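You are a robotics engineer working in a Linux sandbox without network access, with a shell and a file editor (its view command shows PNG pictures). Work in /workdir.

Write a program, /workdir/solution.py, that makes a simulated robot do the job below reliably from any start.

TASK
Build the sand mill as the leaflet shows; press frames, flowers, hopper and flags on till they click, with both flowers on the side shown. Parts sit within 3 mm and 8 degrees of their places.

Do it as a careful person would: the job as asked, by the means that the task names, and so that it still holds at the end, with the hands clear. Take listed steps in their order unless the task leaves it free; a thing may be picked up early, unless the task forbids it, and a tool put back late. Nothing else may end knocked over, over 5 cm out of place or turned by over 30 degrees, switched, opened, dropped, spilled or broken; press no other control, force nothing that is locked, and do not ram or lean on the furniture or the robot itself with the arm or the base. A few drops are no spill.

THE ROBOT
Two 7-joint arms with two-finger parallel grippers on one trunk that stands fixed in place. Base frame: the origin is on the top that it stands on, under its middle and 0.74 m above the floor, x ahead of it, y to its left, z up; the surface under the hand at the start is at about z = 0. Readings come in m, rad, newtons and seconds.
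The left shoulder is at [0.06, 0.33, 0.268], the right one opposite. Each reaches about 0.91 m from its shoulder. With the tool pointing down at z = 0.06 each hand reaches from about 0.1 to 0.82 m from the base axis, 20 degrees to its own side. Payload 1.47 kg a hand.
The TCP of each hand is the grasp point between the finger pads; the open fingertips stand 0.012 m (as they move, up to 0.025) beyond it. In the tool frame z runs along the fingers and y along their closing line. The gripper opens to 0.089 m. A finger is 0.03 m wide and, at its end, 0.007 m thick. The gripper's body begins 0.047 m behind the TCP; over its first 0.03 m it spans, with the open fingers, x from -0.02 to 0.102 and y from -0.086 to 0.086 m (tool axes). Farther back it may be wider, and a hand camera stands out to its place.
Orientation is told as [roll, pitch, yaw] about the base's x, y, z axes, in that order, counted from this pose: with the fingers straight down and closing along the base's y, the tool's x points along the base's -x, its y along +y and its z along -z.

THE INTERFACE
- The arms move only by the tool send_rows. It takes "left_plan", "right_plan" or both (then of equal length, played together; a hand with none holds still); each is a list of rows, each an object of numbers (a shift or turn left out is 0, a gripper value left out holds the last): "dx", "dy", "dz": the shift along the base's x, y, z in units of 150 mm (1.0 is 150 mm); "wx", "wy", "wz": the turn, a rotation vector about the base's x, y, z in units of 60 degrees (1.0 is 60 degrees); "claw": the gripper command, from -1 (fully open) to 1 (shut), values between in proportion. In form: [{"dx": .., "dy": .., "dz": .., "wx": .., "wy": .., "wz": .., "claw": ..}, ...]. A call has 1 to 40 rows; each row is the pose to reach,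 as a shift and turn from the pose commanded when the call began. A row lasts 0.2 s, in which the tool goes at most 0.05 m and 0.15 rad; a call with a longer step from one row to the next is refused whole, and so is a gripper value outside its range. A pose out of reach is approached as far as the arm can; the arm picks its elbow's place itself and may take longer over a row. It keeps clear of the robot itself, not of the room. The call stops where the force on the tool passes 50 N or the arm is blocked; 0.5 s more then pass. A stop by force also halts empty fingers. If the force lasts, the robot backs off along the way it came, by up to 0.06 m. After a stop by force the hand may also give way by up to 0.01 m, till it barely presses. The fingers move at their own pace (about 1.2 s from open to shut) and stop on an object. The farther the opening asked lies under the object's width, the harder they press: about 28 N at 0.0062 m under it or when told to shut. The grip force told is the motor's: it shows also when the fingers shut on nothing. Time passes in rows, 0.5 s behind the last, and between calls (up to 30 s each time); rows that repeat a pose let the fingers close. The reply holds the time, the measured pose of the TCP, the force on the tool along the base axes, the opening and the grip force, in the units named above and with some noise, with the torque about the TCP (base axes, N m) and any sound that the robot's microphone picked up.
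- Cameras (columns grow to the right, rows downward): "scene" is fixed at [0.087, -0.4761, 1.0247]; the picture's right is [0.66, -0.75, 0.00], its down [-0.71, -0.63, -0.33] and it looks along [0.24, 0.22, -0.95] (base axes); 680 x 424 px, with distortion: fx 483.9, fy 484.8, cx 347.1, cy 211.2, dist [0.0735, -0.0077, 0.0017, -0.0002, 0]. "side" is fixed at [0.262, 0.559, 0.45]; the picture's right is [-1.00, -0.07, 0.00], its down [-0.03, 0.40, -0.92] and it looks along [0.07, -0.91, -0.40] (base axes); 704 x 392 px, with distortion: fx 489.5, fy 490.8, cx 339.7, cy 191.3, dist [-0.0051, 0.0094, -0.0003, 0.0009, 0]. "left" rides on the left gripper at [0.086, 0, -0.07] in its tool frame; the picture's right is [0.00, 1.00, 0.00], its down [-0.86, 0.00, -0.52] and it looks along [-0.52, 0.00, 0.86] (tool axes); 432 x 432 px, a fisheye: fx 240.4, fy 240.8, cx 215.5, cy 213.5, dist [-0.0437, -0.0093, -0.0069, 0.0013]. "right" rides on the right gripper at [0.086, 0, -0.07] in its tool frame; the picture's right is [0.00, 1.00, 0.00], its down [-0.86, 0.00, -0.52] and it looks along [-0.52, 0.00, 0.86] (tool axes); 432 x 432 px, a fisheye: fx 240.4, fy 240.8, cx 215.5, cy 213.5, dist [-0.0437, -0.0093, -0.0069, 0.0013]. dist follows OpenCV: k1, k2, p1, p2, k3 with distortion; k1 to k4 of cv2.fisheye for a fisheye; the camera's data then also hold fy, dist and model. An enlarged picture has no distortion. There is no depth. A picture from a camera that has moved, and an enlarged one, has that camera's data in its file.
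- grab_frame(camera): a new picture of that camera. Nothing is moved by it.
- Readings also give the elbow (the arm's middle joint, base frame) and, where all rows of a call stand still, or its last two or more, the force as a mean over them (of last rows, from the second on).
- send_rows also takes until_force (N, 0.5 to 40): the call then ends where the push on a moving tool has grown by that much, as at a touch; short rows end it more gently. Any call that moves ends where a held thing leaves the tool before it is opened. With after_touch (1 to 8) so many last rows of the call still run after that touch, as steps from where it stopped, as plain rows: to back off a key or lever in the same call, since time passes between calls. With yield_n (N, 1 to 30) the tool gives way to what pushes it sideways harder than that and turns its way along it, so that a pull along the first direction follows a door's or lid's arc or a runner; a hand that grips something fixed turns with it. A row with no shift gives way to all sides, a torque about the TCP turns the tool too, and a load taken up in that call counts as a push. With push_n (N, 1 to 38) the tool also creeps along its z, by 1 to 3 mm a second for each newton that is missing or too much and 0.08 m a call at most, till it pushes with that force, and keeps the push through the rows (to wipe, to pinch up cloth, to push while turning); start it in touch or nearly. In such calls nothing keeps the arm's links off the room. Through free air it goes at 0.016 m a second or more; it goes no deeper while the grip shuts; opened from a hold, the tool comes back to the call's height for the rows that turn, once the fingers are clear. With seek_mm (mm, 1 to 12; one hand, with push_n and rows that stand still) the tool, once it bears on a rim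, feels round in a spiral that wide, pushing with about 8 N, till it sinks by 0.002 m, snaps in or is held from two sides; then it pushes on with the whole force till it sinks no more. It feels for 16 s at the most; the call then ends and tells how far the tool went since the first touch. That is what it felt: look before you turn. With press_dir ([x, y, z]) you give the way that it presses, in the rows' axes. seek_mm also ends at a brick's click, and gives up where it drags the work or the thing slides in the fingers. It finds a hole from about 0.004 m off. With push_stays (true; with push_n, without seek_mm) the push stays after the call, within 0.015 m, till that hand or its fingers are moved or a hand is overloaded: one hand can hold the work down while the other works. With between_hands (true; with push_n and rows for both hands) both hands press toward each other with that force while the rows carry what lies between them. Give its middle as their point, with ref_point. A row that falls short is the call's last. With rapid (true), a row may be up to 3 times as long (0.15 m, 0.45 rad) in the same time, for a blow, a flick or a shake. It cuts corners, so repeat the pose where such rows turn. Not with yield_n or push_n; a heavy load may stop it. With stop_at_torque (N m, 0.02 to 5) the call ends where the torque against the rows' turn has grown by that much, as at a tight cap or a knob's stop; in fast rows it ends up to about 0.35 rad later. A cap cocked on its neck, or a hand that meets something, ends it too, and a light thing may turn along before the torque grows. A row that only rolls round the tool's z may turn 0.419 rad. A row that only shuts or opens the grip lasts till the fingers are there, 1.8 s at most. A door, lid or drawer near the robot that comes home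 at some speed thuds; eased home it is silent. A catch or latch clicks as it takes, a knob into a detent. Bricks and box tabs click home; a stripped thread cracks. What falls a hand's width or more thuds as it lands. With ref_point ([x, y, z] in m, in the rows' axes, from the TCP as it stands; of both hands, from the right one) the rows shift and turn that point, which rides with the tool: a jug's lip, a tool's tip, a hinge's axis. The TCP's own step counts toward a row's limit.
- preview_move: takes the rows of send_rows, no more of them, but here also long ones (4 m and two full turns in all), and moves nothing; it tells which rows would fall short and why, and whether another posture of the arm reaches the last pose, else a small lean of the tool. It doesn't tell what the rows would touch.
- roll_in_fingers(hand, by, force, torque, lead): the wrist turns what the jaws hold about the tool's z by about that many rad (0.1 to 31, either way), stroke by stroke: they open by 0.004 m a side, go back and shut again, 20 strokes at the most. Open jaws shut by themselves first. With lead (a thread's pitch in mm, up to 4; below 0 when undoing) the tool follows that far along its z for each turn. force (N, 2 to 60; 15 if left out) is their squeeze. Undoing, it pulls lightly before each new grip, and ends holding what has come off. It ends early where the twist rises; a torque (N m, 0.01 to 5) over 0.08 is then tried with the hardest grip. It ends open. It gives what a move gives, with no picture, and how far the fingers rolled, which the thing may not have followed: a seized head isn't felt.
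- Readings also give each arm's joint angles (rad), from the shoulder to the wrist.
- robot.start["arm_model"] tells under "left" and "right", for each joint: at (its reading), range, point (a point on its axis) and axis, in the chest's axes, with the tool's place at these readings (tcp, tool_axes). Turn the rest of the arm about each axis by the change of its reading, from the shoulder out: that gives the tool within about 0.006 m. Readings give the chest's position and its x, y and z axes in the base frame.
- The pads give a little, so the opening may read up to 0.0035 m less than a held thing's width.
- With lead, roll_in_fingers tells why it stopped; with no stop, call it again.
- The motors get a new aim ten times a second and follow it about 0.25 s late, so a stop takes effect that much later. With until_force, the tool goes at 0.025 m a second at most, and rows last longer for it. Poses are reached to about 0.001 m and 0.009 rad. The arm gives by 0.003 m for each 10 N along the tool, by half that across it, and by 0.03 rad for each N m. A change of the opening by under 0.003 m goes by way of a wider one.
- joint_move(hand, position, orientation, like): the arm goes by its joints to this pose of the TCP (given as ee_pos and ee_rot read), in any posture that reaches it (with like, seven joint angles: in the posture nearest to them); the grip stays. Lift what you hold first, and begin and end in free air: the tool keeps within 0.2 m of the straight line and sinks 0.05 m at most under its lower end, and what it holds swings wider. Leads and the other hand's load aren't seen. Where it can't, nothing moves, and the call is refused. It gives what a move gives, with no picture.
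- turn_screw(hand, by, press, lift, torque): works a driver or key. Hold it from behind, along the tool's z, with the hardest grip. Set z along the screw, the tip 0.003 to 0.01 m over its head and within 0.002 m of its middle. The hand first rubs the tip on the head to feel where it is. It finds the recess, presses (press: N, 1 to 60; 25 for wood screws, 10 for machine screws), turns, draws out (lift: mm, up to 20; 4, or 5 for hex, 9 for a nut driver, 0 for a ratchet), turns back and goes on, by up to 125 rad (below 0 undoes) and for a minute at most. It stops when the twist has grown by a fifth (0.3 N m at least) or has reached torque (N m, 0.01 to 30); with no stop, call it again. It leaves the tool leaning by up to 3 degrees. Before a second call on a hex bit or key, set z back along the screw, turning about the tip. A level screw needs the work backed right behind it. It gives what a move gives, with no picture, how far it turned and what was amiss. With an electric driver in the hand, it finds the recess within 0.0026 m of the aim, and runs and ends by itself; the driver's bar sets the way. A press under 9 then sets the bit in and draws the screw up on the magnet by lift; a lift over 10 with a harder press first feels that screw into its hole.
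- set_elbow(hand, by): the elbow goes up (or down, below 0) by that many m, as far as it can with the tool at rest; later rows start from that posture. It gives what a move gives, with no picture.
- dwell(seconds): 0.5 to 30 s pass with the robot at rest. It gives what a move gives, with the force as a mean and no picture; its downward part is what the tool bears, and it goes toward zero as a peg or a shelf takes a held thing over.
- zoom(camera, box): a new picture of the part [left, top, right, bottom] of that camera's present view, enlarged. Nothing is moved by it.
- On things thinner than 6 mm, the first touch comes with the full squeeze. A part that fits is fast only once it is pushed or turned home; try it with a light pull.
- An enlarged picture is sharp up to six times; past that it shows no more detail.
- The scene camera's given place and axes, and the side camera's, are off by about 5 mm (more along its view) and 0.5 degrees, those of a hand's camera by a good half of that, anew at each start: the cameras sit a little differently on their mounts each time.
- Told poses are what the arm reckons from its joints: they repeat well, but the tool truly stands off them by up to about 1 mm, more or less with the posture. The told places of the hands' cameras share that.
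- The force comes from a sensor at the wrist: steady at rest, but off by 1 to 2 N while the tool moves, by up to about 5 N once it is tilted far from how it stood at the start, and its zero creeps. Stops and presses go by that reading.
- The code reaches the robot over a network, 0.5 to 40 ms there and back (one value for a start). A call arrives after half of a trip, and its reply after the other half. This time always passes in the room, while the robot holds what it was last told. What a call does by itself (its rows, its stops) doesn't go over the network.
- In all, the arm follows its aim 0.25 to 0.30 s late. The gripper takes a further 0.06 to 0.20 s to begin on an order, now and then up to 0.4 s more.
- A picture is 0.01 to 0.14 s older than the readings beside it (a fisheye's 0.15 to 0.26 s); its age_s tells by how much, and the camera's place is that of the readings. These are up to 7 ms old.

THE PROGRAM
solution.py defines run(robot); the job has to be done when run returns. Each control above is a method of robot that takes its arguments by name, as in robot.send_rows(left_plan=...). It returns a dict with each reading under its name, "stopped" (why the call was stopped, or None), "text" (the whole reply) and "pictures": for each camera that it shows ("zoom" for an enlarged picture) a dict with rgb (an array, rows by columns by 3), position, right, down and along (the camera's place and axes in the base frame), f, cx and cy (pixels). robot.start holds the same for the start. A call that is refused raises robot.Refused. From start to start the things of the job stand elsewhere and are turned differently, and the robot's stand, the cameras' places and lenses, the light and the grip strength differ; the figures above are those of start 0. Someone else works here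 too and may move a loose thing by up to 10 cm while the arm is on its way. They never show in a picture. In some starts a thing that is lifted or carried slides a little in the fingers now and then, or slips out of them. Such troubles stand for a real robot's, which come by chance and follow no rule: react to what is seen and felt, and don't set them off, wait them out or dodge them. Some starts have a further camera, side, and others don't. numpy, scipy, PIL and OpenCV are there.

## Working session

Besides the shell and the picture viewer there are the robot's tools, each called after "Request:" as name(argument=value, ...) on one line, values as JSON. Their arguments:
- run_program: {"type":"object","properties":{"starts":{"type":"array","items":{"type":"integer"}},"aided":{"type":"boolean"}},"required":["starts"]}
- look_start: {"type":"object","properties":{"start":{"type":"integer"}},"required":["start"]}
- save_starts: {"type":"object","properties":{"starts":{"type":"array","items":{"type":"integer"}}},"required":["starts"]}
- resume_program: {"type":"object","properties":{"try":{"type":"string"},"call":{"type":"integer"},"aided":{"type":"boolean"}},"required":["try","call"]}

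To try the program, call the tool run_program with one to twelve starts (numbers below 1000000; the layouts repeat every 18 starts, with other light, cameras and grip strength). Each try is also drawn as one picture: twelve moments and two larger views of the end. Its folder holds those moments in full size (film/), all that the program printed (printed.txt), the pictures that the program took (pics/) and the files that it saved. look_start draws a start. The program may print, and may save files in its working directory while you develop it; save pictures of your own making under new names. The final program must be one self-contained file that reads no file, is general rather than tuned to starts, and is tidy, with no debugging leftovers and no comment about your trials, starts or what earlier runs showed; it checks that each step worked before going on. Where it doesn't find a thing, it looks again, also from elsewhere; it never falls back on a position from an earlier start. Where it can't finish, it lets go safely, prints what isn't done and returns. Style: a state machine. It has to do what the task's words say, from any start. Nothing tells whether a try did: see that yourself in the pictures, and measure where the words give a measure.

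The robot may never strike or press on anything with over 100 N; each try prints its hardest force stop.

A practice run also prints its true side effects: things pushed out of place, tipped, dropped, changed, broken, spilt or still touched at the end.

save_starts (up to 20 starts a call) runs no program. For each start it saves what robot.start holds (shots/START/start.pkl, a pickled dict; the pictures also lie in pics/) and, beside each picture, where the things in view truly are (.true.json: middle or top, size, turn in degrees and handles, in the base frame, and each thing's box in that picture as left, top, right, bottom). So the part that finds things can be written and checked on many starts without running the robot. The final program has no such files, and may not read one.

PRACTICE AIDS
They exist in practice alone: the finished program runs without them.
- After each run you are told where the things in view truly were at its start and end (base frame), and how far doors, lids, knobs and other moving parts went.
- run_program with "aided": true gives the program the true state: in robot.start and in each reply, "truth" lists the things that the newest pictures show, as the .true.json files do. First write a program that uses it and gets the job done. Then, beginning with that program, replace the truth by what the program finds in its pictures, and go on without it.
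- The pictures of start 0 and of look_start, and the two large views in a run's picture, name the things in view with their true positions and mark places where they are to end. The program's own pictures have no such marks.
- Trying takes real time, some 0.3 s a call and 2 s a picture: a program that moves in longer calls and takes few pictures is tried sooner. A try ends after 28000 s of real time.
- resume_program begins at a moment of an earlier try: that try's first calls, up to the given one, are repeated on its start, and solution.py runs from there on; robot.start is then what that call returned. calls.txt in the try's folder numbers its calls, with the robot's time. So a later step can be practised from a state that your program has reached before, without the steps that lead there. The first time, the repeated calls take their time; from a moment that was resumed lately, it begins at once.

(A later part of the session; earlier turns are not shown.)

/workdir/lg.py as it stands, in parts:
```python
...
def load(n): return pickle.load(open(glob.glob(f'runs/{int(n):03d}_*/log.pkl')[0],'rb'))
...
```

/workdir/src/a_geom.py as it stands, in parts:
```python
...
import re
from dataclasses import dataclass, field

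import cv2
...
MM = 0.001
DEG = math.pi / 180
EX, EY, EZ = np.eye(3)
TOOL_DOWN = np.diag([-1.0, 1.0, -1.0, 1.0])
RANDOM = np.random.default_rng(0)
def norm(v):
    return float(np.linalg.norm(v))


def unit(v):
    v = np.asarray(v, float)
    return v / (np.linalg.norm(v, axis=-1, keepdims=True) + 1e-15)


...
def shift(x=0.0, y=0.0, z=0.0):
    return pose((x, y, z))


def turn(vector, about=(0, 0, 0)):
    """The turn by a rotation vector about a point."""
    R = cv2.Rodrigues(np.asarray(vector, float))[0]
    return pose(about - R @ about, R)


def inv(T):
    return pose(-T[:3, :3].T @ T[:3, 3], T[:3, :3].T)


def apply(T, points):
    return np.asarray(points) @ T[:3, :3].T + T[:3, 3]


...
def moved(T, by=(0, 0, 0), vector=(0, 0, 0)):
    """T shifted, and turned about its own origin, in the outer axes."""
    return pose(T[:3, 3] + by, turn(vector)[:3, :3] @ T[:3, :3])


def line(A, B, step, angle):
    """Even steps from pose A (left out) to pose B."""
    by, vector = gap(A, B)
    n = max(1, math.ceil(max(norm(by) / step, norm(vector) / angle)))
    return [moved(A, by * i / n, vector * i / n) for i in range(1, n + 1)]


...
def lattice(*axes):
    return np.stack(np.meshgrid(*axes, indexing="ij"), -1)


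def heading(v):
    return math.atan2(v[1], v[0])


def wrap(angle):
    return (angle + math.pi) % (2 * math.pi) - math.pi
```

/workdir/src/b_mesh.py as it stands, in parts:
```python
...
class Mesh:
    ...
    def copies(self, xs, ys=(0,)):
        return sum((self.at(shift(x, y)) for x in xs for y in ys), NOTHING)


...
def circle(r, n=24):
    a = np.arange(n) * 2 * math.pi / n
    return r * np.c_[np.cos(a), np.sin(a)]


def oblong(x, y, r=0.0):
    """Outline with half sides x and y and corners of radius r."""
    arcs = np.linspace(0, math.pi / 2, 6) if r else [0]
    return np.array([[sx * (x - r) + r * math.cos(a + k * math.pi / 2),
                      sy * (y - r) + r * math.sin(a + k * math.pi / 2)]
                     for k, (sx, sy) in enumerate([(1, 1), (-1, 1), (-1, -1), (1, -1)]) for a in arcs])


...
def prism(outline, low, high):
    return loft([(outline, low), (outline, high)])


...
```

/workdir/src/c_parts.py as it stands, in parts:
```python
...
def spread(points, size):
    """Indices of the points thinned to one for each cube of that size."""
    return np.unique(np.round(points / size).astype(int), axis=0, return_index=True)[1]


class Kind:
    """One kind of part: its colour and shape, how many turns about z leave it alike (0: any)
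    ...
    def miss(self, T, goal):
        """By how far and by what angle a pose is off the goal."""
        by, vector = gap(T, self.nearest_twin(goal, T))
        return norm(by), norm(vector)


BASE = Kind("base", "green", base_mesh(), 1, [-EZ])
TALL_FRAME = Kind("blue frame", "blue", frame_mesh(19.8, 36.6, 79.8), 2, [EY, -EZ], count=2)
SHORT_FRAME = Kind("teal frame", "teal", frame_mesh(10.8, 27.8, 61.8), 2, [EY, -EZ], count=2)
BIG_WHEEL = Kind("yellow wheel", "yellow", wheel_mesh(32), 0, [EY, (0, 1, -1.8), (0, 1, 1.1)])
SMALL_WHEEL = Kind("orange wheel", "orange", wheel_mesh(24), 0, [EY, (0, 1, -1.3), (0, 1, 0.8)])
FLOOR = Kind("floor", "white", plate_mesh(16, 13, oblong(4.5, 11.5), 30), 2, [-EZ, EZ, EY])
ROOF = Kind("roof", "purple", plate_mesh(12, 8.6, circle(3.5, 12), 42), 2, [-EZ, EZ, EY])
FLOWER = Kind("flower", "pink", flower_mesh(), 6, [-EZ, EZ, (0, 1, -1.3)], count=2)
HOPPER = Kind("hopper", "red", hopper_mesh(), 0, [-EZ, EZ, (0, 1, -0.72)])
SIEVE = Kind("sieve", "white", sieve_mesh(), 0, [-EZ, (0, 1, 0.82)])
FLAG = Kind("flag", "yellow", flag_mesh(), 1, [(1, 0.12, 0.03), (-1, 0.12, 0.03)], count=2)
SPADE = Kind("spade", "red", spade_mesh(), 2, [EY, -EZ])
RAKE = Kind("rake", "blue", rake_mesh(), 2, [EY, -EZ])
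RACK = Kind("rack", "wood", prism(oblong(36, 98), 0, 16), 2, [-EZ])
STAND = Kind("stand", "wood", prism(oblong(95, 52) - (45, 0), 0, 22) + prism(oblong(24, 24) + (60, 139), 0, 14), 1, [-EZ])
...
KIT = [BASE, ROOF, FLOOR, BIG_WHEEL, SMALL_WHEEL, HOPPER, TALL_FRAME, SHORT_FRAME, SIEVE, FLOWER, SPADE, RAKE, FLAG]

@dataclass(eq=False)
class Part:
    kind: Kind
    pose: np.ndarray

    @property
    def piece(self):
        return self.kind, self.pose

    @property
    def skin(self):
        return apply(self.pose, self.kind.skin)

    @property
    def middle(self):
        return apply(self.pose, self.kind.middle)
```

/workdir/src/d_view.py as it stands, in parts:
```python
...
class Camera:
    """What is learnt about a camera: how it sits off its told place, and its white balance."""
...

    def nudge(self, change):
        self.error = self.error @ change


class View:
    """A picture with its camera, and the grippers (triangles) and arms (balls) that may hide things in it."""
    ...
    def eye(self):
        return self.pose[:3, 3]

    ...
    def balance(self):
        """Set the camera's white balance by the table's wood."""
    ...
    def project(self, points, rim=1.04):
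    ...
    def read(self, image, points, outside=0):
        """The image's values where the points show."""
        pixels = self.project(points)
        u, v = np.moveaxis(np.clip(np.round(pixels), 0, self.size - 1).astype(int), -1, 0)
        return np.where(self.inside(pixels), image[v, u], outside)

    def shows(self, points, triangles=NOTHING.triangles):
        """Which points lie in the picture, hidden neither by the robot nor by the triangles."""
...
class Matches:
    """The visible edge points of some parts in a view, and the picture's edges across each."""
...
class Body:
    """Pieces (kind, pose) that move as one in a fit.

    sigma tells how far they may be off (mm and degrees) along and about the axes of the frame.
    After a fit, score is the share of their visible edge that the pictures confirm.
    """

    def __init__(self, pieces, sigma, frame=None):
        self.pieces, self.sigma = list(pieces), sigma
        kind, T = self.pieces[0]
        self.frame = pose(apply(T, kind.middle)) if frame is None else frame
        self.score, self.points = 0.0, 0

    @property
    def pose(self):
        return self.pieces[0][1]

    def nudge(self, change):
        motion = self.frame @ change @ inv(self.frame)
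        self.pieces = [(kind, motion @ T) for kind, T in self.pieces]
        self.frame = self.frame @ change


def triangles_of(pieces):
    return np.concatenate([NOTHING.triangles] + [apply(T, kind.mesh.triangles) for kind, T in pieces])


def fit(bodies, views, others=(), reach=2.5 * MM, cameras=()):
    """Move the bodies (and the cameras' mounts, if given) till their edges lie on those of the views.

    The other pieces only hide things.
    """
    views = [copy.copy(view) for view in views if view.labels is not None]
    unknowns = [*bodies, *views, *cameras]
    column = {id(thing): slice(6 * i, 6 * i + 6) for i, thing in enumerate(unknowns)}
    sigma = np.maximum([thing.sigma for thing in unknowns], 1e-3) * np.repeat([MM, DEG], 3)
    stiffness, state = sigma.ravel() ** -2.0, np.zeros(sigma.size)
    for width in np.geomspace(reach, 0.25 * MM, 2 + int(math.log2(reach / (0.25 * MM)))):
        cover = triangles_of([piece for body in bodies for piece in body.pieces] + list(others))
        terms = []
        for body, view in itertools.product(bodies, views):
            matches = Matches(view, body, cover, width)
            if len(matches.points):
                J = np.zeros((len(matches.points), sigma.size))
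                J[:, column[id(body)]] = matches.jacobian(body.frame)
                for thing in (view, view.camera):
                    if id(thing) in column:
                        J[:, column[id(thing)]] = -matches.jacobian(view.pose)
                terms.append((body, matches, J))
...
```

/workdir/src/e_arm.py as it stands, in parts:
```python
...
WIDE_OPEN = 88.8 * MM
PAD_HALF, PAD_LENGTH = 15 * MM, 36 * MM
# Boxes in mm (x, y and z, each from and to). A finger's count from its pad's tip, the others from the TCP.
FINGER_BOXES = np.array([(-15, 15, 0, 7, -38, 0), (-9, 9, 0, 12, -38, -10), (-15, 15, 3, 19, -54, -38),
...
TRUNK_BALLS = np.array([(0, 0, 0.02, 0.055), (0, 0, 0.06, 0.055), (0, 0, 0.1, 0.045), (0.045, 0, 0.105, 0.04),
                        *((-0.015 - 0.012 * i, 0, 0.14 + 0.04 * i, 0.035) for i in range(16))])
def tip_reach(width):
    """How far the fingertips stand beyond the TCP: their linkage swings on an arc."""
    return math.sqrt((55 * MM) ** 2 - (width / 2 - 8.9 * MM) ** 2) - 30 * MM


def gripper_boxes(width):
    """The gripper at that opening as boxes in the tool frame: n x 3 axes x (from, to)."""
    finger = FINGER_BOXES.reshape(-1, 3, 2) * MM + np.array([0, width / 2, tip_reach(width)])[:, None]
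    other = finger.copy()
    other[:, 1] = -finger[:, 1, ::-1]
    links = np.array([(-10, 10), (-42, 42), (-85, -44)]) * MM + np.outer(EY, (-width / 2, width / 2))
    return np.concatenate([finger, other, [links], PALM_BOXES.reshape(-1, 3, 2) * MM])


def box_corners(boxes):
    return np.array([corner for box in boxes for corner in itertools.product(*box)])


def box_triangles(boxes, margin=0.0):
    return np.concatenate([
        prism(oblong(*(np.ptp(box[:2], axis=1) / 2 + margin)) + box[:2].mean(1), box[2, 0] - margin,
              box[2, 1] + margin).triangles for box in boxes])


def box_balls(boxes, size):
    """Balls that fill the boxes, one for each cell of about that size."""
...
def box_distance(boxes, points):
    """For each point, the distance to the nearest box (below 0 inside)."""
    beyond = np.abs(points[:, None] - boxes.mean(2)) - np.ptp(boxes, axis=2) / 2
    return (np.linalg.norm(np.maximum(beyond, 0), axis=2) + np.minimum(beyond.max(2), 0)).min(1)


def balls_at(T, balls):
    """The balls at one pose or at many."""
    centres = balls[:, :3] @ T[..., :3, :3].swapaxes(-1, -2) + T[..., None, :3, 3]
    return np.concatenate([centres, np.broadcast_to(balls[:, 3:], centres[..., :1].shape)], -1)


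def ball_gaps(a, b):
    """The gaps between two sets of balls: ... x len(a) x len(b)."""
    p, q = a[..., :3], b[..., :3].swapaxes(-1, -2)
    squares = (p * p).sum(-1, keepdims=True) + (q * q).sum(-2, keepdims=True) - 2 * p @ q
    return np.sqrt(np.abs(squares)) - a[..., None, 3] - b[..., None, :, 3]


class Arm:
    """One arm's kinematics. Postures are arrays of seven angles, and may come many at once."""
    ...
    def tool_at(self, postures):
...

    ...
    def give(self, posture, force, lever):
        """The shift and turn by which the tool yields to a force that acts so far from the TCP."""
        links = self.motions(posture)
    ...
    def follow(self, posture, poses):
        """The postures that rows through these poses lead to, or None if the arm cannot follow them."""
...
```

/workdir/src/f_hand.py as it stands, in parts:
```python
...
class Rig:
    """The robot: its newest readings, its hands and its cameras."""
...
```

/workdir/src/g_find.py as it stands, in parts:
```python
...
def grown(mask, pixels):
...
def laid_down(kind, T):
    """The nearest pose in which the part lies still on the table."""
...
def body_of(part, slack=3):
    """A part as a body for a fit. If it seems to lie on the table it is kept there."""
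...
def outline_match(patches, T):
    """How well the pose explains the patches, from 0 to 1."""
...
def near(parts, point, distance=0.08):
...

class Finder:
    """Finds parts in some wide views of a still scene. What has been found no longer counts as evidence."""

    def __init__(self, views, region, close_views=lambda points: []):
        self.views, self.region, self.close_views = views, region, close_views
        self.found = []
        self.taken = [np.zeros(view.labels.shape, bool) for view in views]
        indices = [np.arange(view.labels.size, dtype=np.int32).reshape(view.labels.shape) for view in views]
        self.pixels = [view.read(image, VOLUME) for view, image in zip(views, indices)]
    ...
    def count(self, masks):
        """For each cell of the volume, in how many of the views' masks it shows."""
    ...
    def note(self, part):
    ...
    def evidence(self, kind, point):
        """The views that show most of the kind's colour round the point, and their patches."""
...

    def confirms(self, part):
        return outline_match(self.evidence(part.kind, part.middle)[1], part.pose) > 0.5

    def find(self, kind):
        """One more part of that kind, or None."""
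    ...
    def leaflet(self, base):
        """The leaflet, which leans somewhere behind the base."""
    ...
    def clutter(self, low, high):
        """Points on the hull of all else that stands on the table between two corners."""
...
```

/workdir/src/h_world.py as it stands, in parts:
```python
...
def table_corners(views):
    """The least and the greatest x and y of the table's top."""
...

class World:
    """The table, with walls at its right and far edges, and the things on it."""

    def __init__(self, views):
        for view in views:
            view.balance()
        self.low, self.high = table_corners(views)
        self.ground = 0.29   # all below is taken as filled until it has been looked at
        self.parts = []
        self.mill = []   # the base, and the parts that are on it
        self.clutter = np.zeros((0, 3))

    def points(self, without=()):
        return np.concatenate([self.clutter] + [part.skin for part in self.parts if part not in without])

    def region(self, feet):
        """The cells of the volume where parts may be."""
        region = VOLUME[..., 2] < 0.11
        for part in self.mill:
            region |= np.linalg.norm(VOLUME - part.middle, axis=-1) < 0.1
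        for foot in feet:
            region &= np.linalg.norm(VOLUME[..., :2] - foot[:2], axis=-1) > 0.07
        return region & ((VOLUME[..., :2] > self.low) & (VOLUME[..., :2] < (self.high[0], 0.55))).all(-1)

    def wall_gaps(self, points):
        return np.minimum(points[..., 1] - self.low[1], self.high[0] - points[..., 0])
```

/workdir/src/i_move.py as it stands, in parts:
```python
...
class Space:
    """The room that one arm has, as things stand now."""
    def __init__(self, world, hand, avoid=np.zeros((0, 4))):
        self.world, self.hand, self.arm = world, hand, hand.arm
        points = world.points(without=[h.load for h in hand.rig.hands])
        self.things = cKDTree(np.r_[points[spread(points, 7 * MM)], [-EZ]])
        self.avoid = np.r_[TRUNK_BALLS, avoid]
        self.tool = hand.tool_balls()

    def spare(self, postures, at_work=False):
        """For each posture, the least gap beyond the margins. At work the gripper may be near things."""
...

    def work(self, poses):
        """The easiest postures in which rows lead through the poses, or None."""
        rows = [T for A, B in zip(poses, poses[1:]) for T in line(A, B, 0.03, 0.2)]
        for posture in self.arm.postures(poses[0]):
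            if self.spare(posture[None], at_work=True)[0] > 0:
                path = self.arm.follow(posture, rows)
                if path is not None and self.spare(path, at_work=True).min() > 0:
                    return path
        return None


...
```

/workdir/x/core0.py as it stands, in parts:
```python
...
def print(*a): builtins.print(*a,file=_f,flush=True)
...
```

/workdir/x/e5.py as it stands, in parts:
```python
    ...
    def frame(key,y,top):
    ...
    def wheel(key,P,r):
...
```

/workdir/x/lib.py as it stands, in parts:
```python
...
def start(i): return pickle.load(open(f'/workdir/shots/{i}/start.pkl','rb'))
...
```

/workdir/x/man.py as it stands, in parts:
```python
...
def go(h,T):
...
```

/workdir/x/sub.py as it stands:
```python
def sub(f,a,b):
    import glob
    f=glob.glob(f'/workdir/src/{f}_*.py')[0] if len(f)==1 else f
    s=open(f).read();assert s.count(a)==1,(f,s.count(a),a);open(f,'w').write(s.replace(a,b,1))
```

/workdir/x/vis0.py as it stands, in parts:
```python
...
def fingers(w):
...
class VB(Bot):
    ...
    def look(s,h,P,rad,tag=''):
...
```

View /workdir/m0.png

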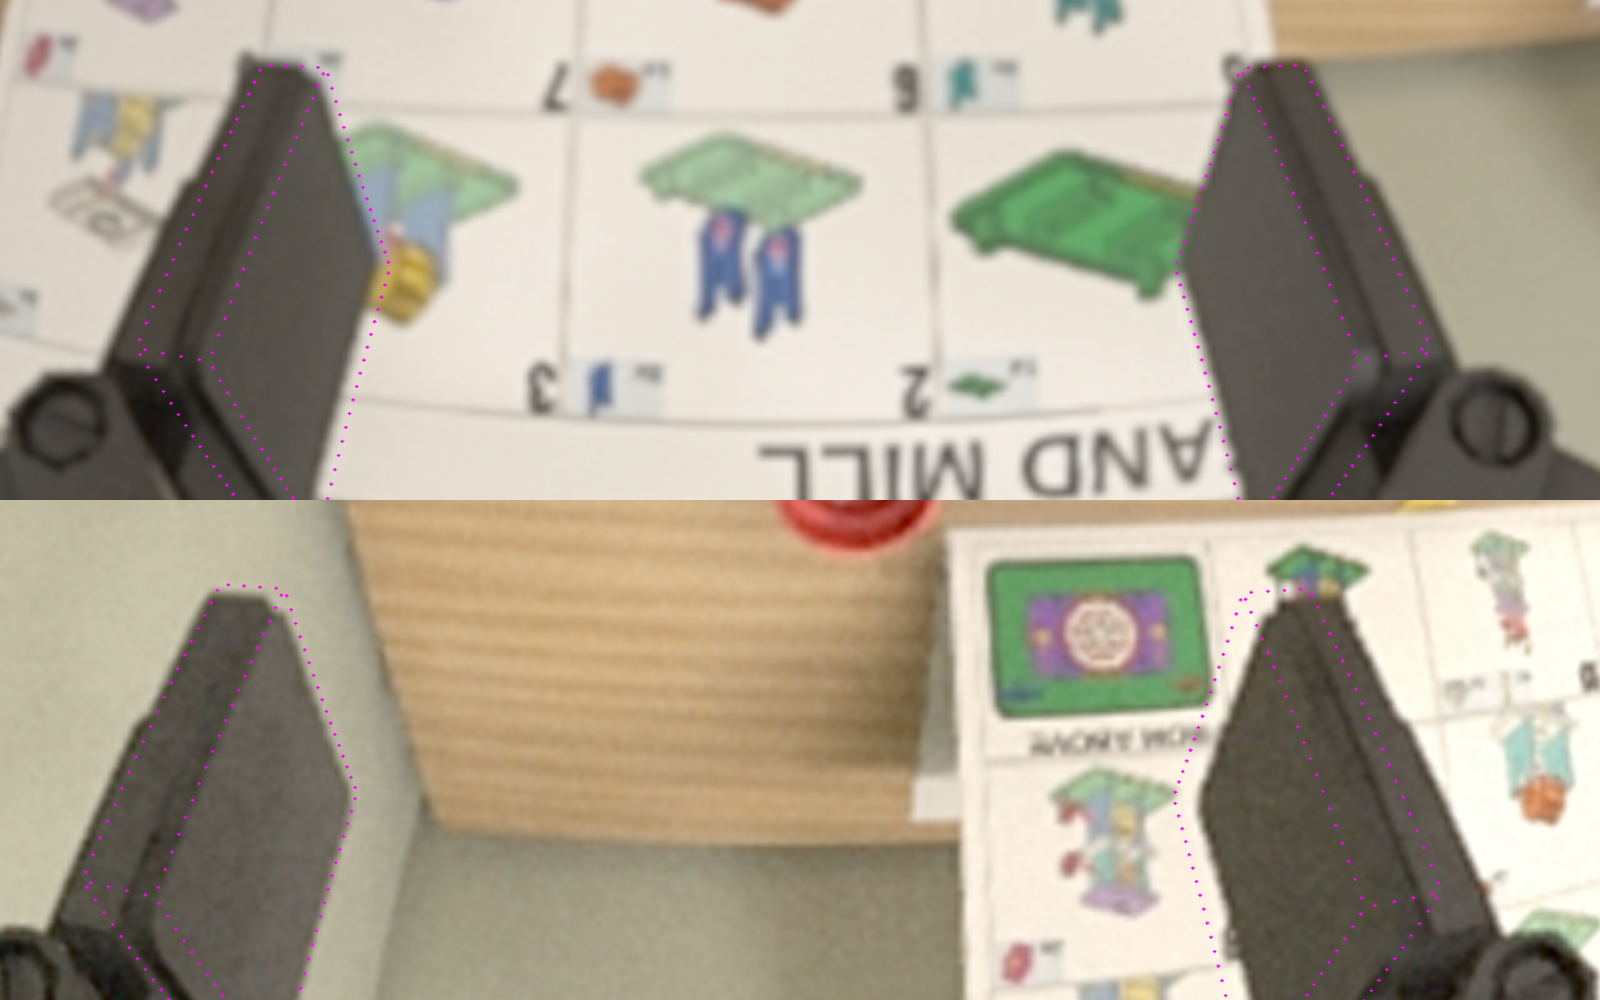

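```bash
cd /workdir && cat > x/t14.py <<'E'
exec(open('/workdir/x/sv.py').read())
import os
S=sorted(int(d) for d in os.listdir('shots'));acc=0;out=[]
w=88.8;t=tip_reach(w*MM)/MM
K=Kind('pads','dark',prism(oblong(15,3.5),t-36,t).copies((0,),(-w/2-3.5,w/2+3.5))+prism(oblong(9,2),t-36,t-10).copies((0,),(-w/2-9,w/2+9)),2,[])
for i in S:
    class Rb: start=start(i)
    rig=Rig(Rb)
    for h in rig.hands:
        v=h.lens;v.balance()
        b=Body([(K,h.pose)],(.01,)*6,frame=h.pose);h.camera.sigma=(3,3,3,.01,.01,.01)
        fit([b],[v],cameras=[h.camera],reach=4*MM);out.append([*h.camera.error[:3,3]/MM,b.score,h.width/MM,v.focal[0],v.size[0],*h.mount[:3,3]/MM])
        P=apply(h.pose,lattice(np.arange(.025,-.05,-.0001),np.arange(-.08,.08,.0001),[t*MM])[:,:,0])
        acc=acc+cv2.remap(v.smooth,v.project(P).astype(np.float32),None,cv2.INTER_CUBIC)
out=np.array(out);print(np.median(out,0),out.mean(0),out.std(0),out.min(0),out.max(0),sep='\n')
im=(acc/len(out)).clip(0,255).astype(np.uint8)
h.camera.error=np.eye(4);e=h.mount[:3,3]
for p in apply(inv(h.pose),Matches(v,b,triangles_of(b.pieces),.001).points):
    q=e+(p-e)*(t*MM-e[2])/(p[2]-e[2]);cv2.circle(im,(int((q[1]+.08)*1e4),int((.025-q[0])*1e4)),2,(255,0,255),-1)
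cv2.imwrite('m0.png',im[...,::-1])
E
python3 x/t14.py
```

```text
[  0.399   0.118   2.307   0.589  88.8   240.4   432.     86.36    0.1   -70.023]
[  0.293  -0.009   3.022   0.591  88.771 240.4   432.     86.338   0.046 -70.058]
[1.996 1.686 2.913 0.021 0.046 0.    0.    0.311 0.351 0.274]
[ -4.653  -5.626  -3.68    0.547  88.7   240.4   432.     85.6    -0.8   -70.6  ]
[  4.743   4.453  10.349   0.644  88.8   240.4   432.     87.6     0.86  -69.5  ]
```

View /workdir/m0.png

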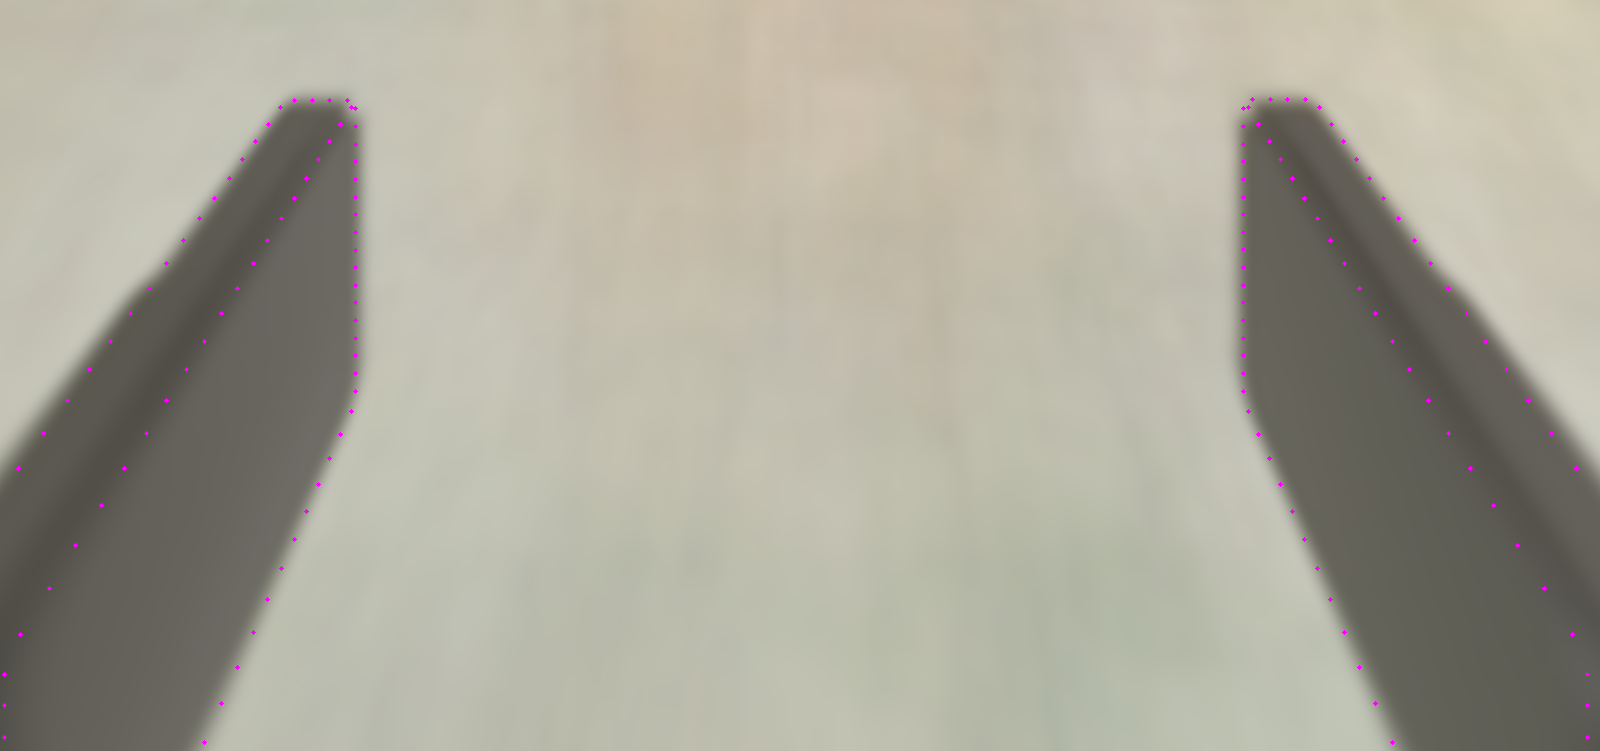

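```bash
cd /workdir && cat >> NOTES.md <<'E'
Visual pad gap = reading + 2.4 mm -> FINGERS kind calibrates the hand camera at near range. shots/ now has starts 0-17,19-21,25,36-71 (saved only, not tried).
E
python3 - <<'E'
exec(open('x/sub.py').read())
sub('a','from dataclasses import dataclass, field\n','from dataclasses import dataclass, replace\nfrom enum import Enum, auto\n')
# ---- view
sub('d','''    After a fit, score is the share of their visible edge that the pictures confirm.
    """

    def __init__(self, pieces, sigma, frame=None):
        self.pieces, self.sigma = list(pieces), sigma
''','''    After a fit, score is the share of their visible edge that the pictures confirm.
    """

    def __init__(self, pieces, sigma, frame=None, only_in=None):
        self.pieces, self.sigma, self.only_in = list(pieces), sigma, only_in
''')
sub('d','''    views = [copy.copy(view) for view in views if view.labels is not None]
    unknowns = [*bodies, *views, *cameras]
''','''    views = {view: view.copy() for view in views}
    pairs = [(body, views[view]) for body in bodies for view in views if body.only_in in (None, view)]
    unknowns = [*bodies, *views.values(), *cameras]
''')
sub('d','for body, view in itertools.product(bodies, views):','for body, view in pairs:')
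sub('d','''    def nudge(self, change):
        self.told = self.told @ change
''','''    def copy(self):
        view = copy.copy(self)
        view._labels = self.labels
        return view

    def nudge(self, change):
        self.told = self.told @ change
''')
sub('e','''def gripper_boxes(width):''','''def fingers_mesh():
    """The open fingers as the hand's own camera sees them."""
    tip = tip_reach(WIDE_OPEN) / MM
    pads = prism(oblong(15, 3.5), tip - 36, tip).copies((0,), (-49.1, 49.1))
    return pads + prism(oblong(9, 2), tip - 36, tip - 10).copies((0,), (-54.6, 54.6))


FINGERS = Kind("fingers", "dark", fingers_mesh(), 2, [])


def gripper_boxes(width):''')
sub('e','PAD_HALF, PAD_LENGTH = 15 * MM, 36 * MM\n','')
E
cat > src/f_hand.py <<'E'
# ---------------------------------------------------------------------------
# Driving the robot
# ---------------------------------------------------------------------------

class Trouble(Exception):
    """A step did not go as planned."""


class Lost(Trouble):
    """Something is not where it was thought to be."""


class Hand:
    """One arm with its gripper and camera."""

    def __init__(self, rig, name):
        self.rig, self.name = rig, name
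        start = rig.robot.start
        self.arm = Arm(start["arm_model"][name], pose(start["chest position"], np.array(start["chest axes"]).T))
        self.camera = Camera()
        self.first_view, self.first_pose = View(start["pictures"][name], self.camera), self.pose
        self.mount = inv(self.pose) @ self.first_view.told
        self.aim = self.pose
        self.load, self.hold = None, np.eye(4)   # the part in the fingers, and its pose in the tool frame

    def reading(self, what):
        return np.array(self.rig.readings[f"{self.name}_{what}"], float)

    @property
    def other(self):
        return self.rig.hands[self is self.rig.hands[0]]

    @property
    def pose(self):
        return pose(self.reading("ee_pos"), Rotation.from_euler("xyz", self.reading("ee_rot")).as_matrix()) @ TOOL_DOWN

    @property
    def posture(self):
        return self.reading("joint angles")

    @property
    def width(self):
        return float(np.clip(self.reading("width"), 0, WIDE_OPEN))

    @property
    def force(self):
        return self.reading("wrist_force")

    def tool_balls(self):
        """Balls that hold the gripper and its load, in the tool frame."""
        balls = box_balls(gripper_boxes(self.width), 36 * MM)
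        if self.load:
            skin = apply(self.hold, self.load.kind.skin)
            balls = np.r_[balls, [(*point, 10 * MM) for point in skin[spread(skin, 20 * MM)]]]
        return balls

    def balls(self, postures=None):
        """Balls that hold arm, gripper and load in all those postures, or as they are now."""
        postures = self.posture if postures is None else postures
        tool = balls_at(self.arm.tool_at(postures), self.tool_balls())
        return np.concatenate([self.arm.balls(postures), tool], -2).reshape(-1, 4)

    def looking(self, target, azimuth, elevation, distance):
        """The tool's pose that lets the camera look at the target. The azimuth counts toward the hand's own side."""
        axes = (turn(EZ * azimuth * DEG * self.arm.mirror) @ turn(EY * elevation * DEG))[:3, [1, 2, 0]]
        return pose(target - axes[:, 2] * distance, axes) @ inv(self.mount)

    def view_from(self, tool):
        """What the camera's geometry would be with the tool at that pose."""
        view = self.first_view.copy()
        view.told = tool @ self.mount
        return view

    def rows(self, poses, width=None):
        """The poses as an argument of send_rows."""
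        plan = []
        for T in poses:
            by, vector = gap(self.aim, T)
            plan.append(dict(zip(("dx", "dy", "dz", "wx", "wy", "wz"), np.r_[by / 0.15, vector / (60 * DEG)].tolist())))
            if width is not None:
                plan[-1]["claw"] = float(np.clip(1 - 2 * width / WIDE_OPEN, -1, 1))
        return {f"{self.name}_plan": plan}

    def glide(self, goal, step=15 * MM, width=None, **options):
        """Go straight to the goal. Tells whether a touch that the options wait for ended it."""
        while True:
            poses = line(self.aim, goal, step, 0.1)
            stopped = self.rig.call("send_rows", **self.rows(poses[:40], width), **options)["stopped"]
            if not stopped:
                self.aim = poses[:40][-1]
                if len(poses) <= 40:
                    return False
            elif "as much as was asked" in stopped:
                way = unit(gap(self.aim, goal)[0])
                self.aim = moved(self.aim, way * (gap(self.aim, self.pose)[0] @ way))
                return True
            else:
                self.aim = self.pose
                if self.load or "left the tool" not in stopped:
                    raise Lost(f"the {self.name} hand was stopped: {stopped}")

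    def feel(self, goal, force=3, step=1 * MM):
        """Go gently toward the goal till the tool touches something. Tells how much of the way is left."""
        self.glide(goal, step, until_force=force)
        return norm(gap(self.aim, goal)[0])

    def grip(self, width):
        self.rig.call("send_rows", **self.rows([self.aim] * 2, width))

    def jump(self, posture, goal=None):
        """Go by the joints to a posture."""
        goal = self.arm.tool_at(posture) if goal is None else goal
        angles = Rotation.from_matrix((goal @ TOOL_DOWN)[:3, :3]).as_euler("xyz")
        reply = self.rig.call("joint_move", hand=self.name, position=goal[:3, 3].tolist(),
                              orientation=angles.tolist(), like=np.asarray(posture).tolist())
        self.aim = self.pose if reply["stopped"] else goal
        if reply["stopped"]:
            raise Lost(f"the {self.name} arm was stopped: {reply['stopped']}")

    def bearing(self, T, force):
        """The aim at which the yielding arm stands at pose T while its fingertips push with that force."""
        return moved(T, *self.arm.give(self.posture, force, T[:3, 2] * tip_reach(self.width)))


class Rig:
    """The robot: its newest readings, its hands and its cameras."""

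    def __init__(self, robot):
        self.robot = robot
        self.readings = dict(robot.start)
        self.clicks = 0   # joints heard to snap, less those heard to pop open again
        self.at_rest = True
        self.hands = [Hand(self, "left"), Hand(self, "right")]

    def call(self, control, **arguments):
        try:
            reply = getattr(self.robot, control)(**arguments)
        except self.robot.Refused as refusal:
            raise Trouble(f"{control} was refused: {refusal}") from None
        self.readings.update(reply)
        heard = " ".join(re.findall("heard:.*", reply["text"]))
        self.clicks += heard.count("snap") + heard.count("click") - heard.count("pop")
        self.at_rest = control in ("dwell", "zoom", "grab_frame")
        return reply

    def step(self, aims):
        """Take some hands at once to aims close by, and let the forces settle."""
        plans = {}
        for hand, aim in aims.items():
            plans.update(hand.rows([aim] * 3))
        stopped = self.call("send_rows", **plans)["stopped"]
        for hand, aim in aims.items():
            hand.aim = hand.pose if stopped else aim

    def view(self, picture, hand):
        own, other = (apply(h.pose, box_triangles(gripper_boxes(h.width)[:end], 1 * MM))
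                      for h, end in ((hand, -2), (hand.other, None)))
        balls = [h.arm.balls(h.posture) for h in self.hands]
        return View(picture, hand.camera, np.r_[own, other], np.concatenate(balls + [TRUNK_BALLS]))

    def picture(self, control, hand, **arguments):
        if not self.at_rest:
            self.call("dwell", seconds=0.5)
        pictures = self.call(control, camera=hand.name, **arguments)["pictures"]
        return self.view(next(iter(pictures.values())), hand)

    def wide_view(self, hand):
        view = self.picture("grab_frame", hand)
        view.balance()
        return view

    def close_view(self, hand, points, margin=8 * MM):
        """An enlarged view of the points from a hand's camera, or None if it does not look their way."""
        lens = hand.view_from(hand.pose)
        rays = apply(inv(lens.pose), points)
        rays = rays[(unit(rays)[:, 2] > math.cos(50 * DEG)) & (unit(rays)[:, 1] < 0.5)]
        if len(rays) < 0.4 * len(points):
            return None
        slopes = rays[:, :2] / rays[:, 2:]
        middle, half = (slopes.min(0) + slopes.max(0)) / 2, np.ptp(slopes, axis=0).max() / 2 + margin / rays[:, 2].mean()
        ends = lens.project(apply(lens.pose, [(*(middle + (0, side * half)), 1) for side in (-1, 1)]), rim=np.inf)
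        box = np.clip([ends[:, 0].mean() - 12, ends[0, 1], ends[:, 0].mean() + 12, ends[1, 1] + 1], 0, lens.size[0])
        return self.picture("zoom", hand, box=box.astype(int).tolist())


E
python3 - <<'E'
s=open('/workdir/src/h_world.py').read()
s=s[:s.index('class World')]+'''@dataclass(eq=False)
class Seat:
    """A part's place in the mill."""

    kind: Kind
    local: np.ndarray   # its pose in the base's frame
    bearers: list       # the seats of the parts that guide and bear it
    free: float         # so far out of the seat it is free of them
    drop: float = 0.0   # so far out it is let go; with 0 it is pressed in till it clicks
    filled: bool = False

    @property
    def clicks(self):
        return bool(self.bearers) and not self.drop


def leaflet_seats():
    """The seats in the leaflet's order. The base's sockets are on its +y side, and the flowers go on +x."""
    seats = []

    def add(kind, place, bearers, free, drop=0, axes=np.eye(4)):
        seats.append(Seat(kind, pose(np.array(place) * MM) @ axes, bearers, free * MM, drop * MM))
        return seats[-1]

    across, level = turn(EZ * 90 * DEG), turn(EY * 90 * DEG)
    base = add(BASE, (0, 0, 0), [], 0)
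    lower = [base] + [add(TALL_FRAME, (x, 0, 16), [base], 10, axes=across) for x in (-30, 30)]
    big_wheel = add(BIG_WHEEL, (0, 0, 55.6), lower, 51, 11, level)
    floor = add(FLOOR, (0, 0, 95.8), lower, 7.5, 5.5)
    upper = [floor] + [add(SHORT_FRAME, (x, 0, 107.8), [floor], 10, axes=across) for x in (-30, 30)]
    small_wheel = add(SMALL_WHEEL, (0, 0, 138.6), upper, 42, 11, level)
    roof = add(ROOF, (0, 0, 169.7), upper, 7.5, 5.5)
    add(FLOWER, (38, 0, 55.6), [big_wheel], 10, axes=level)
    add(FLOWER, (38, 0, 138.6), [small_wheel], 10, axes=level)
    add(RAKE, (62, 40, 5), [base], 23, 6)
    add(SPADE, (-62, 40, 5), [base], 23, 6)
    hopper = add(HOPPER, (0, 0, 176.7), [roof], 9)
    add(FLAG, (42, 0, 181.7), [roof, hopper], 9)
    add(FLAG, (-42, 0, 181.7), [roof, hopper], 9)
    add(SIEVE, (0, 0, 212), [roof, hopper], 12, 3)
    return seats


class World:
    """The table, with walls at its right and far edges, and the things on it."""

    def __init__(self, views):
        for view in views:
            view.balance()
        self.low, self.high = table_corners(views)
        self.ground = 0.29   # all below is taken as filled until it has been looked at
        self.site = None     # where the mill is built
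        self.seats = leaflet_seats()
        self.loose, self.fixtures = [], []
        self.clutter = np.zeros((0, 3))

    def but(self, **changes):
        world = copy.copy(self)
        vars(world).update(changes)
        return world

    def without(self, *parts):
        return self.but(loose=[part for part in self.loose if part not in parts])

    def before(self, seat):
        """The world with the mill built up to that seat."""
        return self.but(seats=[replace(earlier, filled=True) for earlier in self.seats[:self.seats.index(seat)]])

    def seated(self, seat):
        return Part(seat.kind, self.site @ seat.local)

    def way_out(self, seat):
        return self.site[:3, 0] if seat.kind is FLOWER else EZ

    @property
    def mill(self):
        return [self.seated(seat) for seat in self.seats if seat.filled]

    @property
    def open_seats(self):
        return [seat for seat in self.seats if not seat.filled]

    @property
    def things(self):
        return self.mill + self.loose + self.fixtures

    def points(self):
        return np.concatenate([self.clutter] + [part.skin for part in self.things])

    def wall_gaps(self, points):
        return np.minimum(points[..., 1] - self.low[1], self.high[0] - points[..., 0])


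'''
open('/workdir/src/h_world.py','w').write(s)
exec(open('/workdir/x/sub.py').read())
sub('i','points = world.points(without=[h.load for h in hand.rig.hands])','points = world.points()')
sub('i','self.avoid = np.r_[TRUNK_BALLS, avoid]','self.avoid = np.r_[TRUNK_BALLS, hand.other.arm.balls(hand.other.posture)[self.arm.links == 0], avoid]')
s=open('/workdir/src/i_move.py').read()
s=s[:s.index('    def work(self')]+'''    def path(self, posture, poses, allowance=0.0):
        """The postures that rows through the poses lead to from a first one, or None if they are not free."""
        path = self.arm.follow(posture, [T for A, B in zip(poses, poses[1:]) for T in line(A, B, 0.03, 0.2)])
        return path if path is not None and self.spare(path, at_work=True).min() > -allowance else None

    def work(self, poses):
        """The easiest postures in which rows lead through the poses, or None."""
        for posture in self.arm.postures(poses[0]):
            if self.spare(posture[None], at_work=True)[0] > 0:
                path = self.path(posture, poses)
                if path is not None:
                    return path
        return None


def travel(world, hand, posture, goal):
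    """Take a hand round everything to the goal pose in about that posture. Tells whether there was a way."""
    route = Space(world, hand, hand.other.balls()).route(posture)
    while route:
        tools = hand.arm.tool_at(np.linspace(hand.posture, route[0], 9))[:, :3, 3]
        bulge = np.linalg.norm(tools - np.linspace(tools[0], tools[-1], 9), axis=1).max()
        if bulge > 0.12 or tools[[0, -1], 2].min() - tools[:, 2].min() > 0.03:
            route.insert(0, (hand.posture + route[0]) / 2)
        else:
            hand.jump(route.pop(0), None if route else goal)
    return route is not None


def visit(world, hand, goals, avoid=np.zeros((0, 4))):
    """Take a hand to the first of the goals that it can get to in free air. Tells whether there was one."""
    space = Space(world, hand, np.r_[hand.other.balls(), avoid])
    for goal in goals:
        for posture in hand.arm.postures(goal):
            if space.spare(posture[None])[0] > 5 * MM and travel(world, hand, posture, goal):
                return True
    return False


def perches(world, hand):
    """Poses high up on a hand's own side, from which it overlooks the mill if it can."""
    target = world.site[:3, 3] + 0.08 * EZ
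    poses = [hand.looking(target, azimuth, elevation, distance) for distance in (0.38, 0.48, 0.58)
             for elevation in (40, 55) for azimuth in (-80, -55, -105, -30)]
    return poses + [moved(TOOL_DOWN, hand.arm.shoulder + (x, y, 0.15)) for y in (0, 0.15) for x in (0.3, 0.4, 0.2)]


def make_way(world, hand, balls):
    """Take a hand out of the room that the balls need. Tells whether it is out."""
    if ball_gaps(hand.balls()[np.sum(hand.arm.links < 2):], balls).min() > 24 * MM:
        return True
    return visit(world, hand, perches(world, hand), balls)


def reach(world, hand, poses):
    """Take a hand to the first of the poses so that rows lead through the others. Returns the postures on that way."""
    space = Space(world, hand)
    path = space.work(poses)
    if path is None or not make_way(world, hand.other, hand.balls(path)):
        raise Trouble(f"no room to work for the {hand.name} hand")
    if not travel(world, hand, path[0], poses[0]):
        make_way(world, hand.other, hand.balls(np.r_[np.linspace(hand.posture, path[0], 6), path]))
        if not travel(world, hand, path[0], poses[0]):
            raise Trouble(f"no free way for the {hand.name} arm")
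    path = space.path(hand.posture, poses, allowance=8 * MM)
    if path is None:
        raise Trouble(f"the {hand.name} arm arrived in a posture that leaves it no room")
    return path


'''
open('/workdir/src/i_move.py','w').write(s)
E
cat > src/j_grasp.py <<'E'
# ---------------------------------------------------------------------------
# Ways to hold the parts
# ---------------------------------------------------------------------------

@dataclass(eq=False)
class Grasp:
    tool: np.ndarray   # the tool's pose in the part's frame
    width: float
    opening: float     # of the fingers on their way in and out
    cost: float
    seats: bool        # whether the part may be put into the mill by it
    spins: bool        # whether it fits at any turn about the part's z

    def twins(self, part):
        """The like grasps round the part's z. On something round, one of them closes level."""
        if self.spins or not part.kind.folds:
            level = heading(part.pose[2]) - heading(self.tool[:, 1]) + 90 * DEG
            angles = level + np.arange(0, 360, 15) * DEG
        else:
            angles = np.arange(0, 360, 360 // part.kind.folds) * DEG
        return [replace(self, tool=turn(EZ * angle) @ self.tool) for angle in angles]


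def pinches(point, approach, across, width, depth, pitches, gape=16, cost=0.0, seats=False, spins=False):
    """Grasps that close across a point, with the pads' foremost corner so deep beyond it (all in mm).

    The tool comes along the approach, pitched either way about the closing line, with its camera on either side.
    """
    grasps = []
    for pitch in sorted({sign * pitch * DEG for pitch in pitches for sign in (1, -1)}):
        z = turn(across * pitch)[:3, :3] @ approach
        tips = (point + approach * (depth - 14 * abs(math.sin(pitch)))) * MM
        for y in (across, -across):
            tool = pose(tips - z * tip_reach(width * MM), np.c_[np.cross(y, z), y, z])
            opening = min((width + gape) * MM, WIDE_OPEN)
            grasps.append(Grasp(tool, width * MM, opening, cost + 1.5 * pitch ** 2, seats, spins))
    return grasps


def frame_grasps(notch):
    grasps = pinches((0, 0, notch + 12), -EZ, EY, 7.7, 0, (0, 15, 30), 18, seats=True)
    return grasps + pinches((0, 0, 8), -EY, EX, 55.5, 2.5, (0, 20))


def wheel_grasps(radius):
    grasps = pinches((0, 0, 0), -EX, EY, 2 * radius - 3, 0.6 * radius, (0,), 18, seats=True)
    return grasps + pinches((0, 0, 41), -EX, EY, 6, 8, (0, 25))


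def plate_grasps():
    grasps = []
    for x in (0, 18):
        grasps += pinches((x, 0, 6), -EZ, EY, 58, 4.6, (0, 15, 30), cost=x / 20, seats=True)
        grasps += pinches((x, 0, 6), -EZ, EY, 58, 4.6, (0,), 7, cost=1.5 + x / 20, seats=True)
    return grasps + pinches((24, 0, 6), EZ, EY, 58, 4.6, (0, 20)) + pinches((28, 29, 6), -EY, EZ, 12, 12, (0, 25))


def flower_grasps():
    from_face = pinches((0, 0, 11.5), -EZ, EY, 36.5, 10, (20, 30, 40), seats=True)
    camera_on_top = [grasp for grasp in from_face if grasp.tool[2, 0] < 0]
    return (camera_on_top + pinches((0, 0, 11.5), -EZ, EY, 36.5, 8, (0, 55))
            + pinches((0, 0, 0), EZ, EY, 14.8, 7, (0, 25), spins=True))


def tool_grasps(blade):
    grasps = pinches((0, 0, blade), -EZ, EY, 3.8, 0, (0, 15, 25, 35, 45, 60), 9, seats=True)
    return grasps + pinches((0, 0, 32), -EY, EX, 7.6, 2.4, (0,), spins=True)


def flag_grasps():
    grasps = pinches((0, 0, 51), -EZ, EX, 6.8, 0, (0, 15, 30), 12, seats=True)
    for (i, z), (j, depth), (k, gape) in itertools.product(enumerate((26, 19)), enumerate((6, 3.4, 2.4)), enumerate((14, 7))):
        grasps += pinches((0, 0, z), -EX, EY, 6.8, depth, (0, 20, 40), gape, 0.3 * i + 0.4 * j + k, spins=True)
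    return grasps


GRASPS = {
    BASE: [grasp for x in (-30, 30) for grasp in pinches((x, 0, 16), -EZ, EX, 18, 10.5, (0, 15), seats=True)],
    TALL_FRAME: frame_grasps(36.6), SHORT_FRAME: frame_grasps(20), BIG_WHEEL: wheel_grasps(32), SMALL_WHEEL: wheel_grasps(24),
    FLOOR: plate_grasps(), ROOF: plate_grasps(), FLOWER: flower_grasps(), FLAG: flag_grasps(),
    SPADE: tool_grasps(70), RAKE: tool_grasps(62),
    HOPPER: (pinches((0, 0, 39), -EZ, EY, 58.2, 10, (0, 15, 30, 45), seats=True)
             + pinches((0, 0, 39), -EX, EY, 58.2, 10, (0, 20)) + pinches((0, 0, 0), EZ, EY, 15.6, 8, (0, 25))),
    SIEVE: (pinches((0, 0, 28), -EZ, EY, 13, 17, (0, 15, 30), 14, seats=True)
            + pinches((0, 0, 2), EZ, EY, 50, 8, (0, 25, 50)))}


E
cat > src/k_plan.py <<'E'
# ---------------------------------------------------------------------------
# Planning: which hand takes a part by which grasp, and where to
# ---------------------------------------------------------------------------

BACK = 60 * MM    # a hand comes and leaves so far along its fingers
HOVER = 45 * MM   # a held part starts its way in so far before it meets anything


@dataclass
class Errand:
    """A part to be fetched for a seat, or without one to be set aside."""

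    part: Part
    hand: Hand
    grasp: Grasp
    seat: Seat = None
    handed_over: bool = False
    cost: float = 0.0


def backed(tool, by=BACK):
    return tool @ shift(z=-by)


def lean(tool):
    return math.acos(np.clip(-tool[2, 2], -1, 1))


def swept_boxes(width, back=0.0):
    """The gripper's boxes with some room round them, drawn out by a way back along the fingers."""
    boxes = gripper_boxes(width)
    margins = np.full((len(boxes), 3), 4 * MM)
    margins[[0, 1, 4, 5]] = (1.2 * MM, 1.2 * MM, 0.7 * MM)
    return boxes + margins[..., None] * (-1, 1) - np.outer(EZ, (back, 0))


def grippers_apart(a, b):
    """Whether two grasps leave each other room to come and go."""
    for one, other in ((a, b), (b, a)):
        balls = balls_at(inv(one.tool) @ other.tool, box_balls(gripper_boxes(other.opening), 9 * MM))
        if (box_distance(swept_boxes(one.opening, BACK), balls[:, :3]) < balls[:, 3]).any():
            return False
    return True


class Planner:
    """Plans for one part among the other things as they stand."""

    def __init__(self, world, hands, part):
        self.world, self.part = world.without(part), part
        self.points = self.world.points()
        self.spaces = {hand: Space(self.world, hand) for hand in hands}

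    def clear(self, tool, width, back=0.0):
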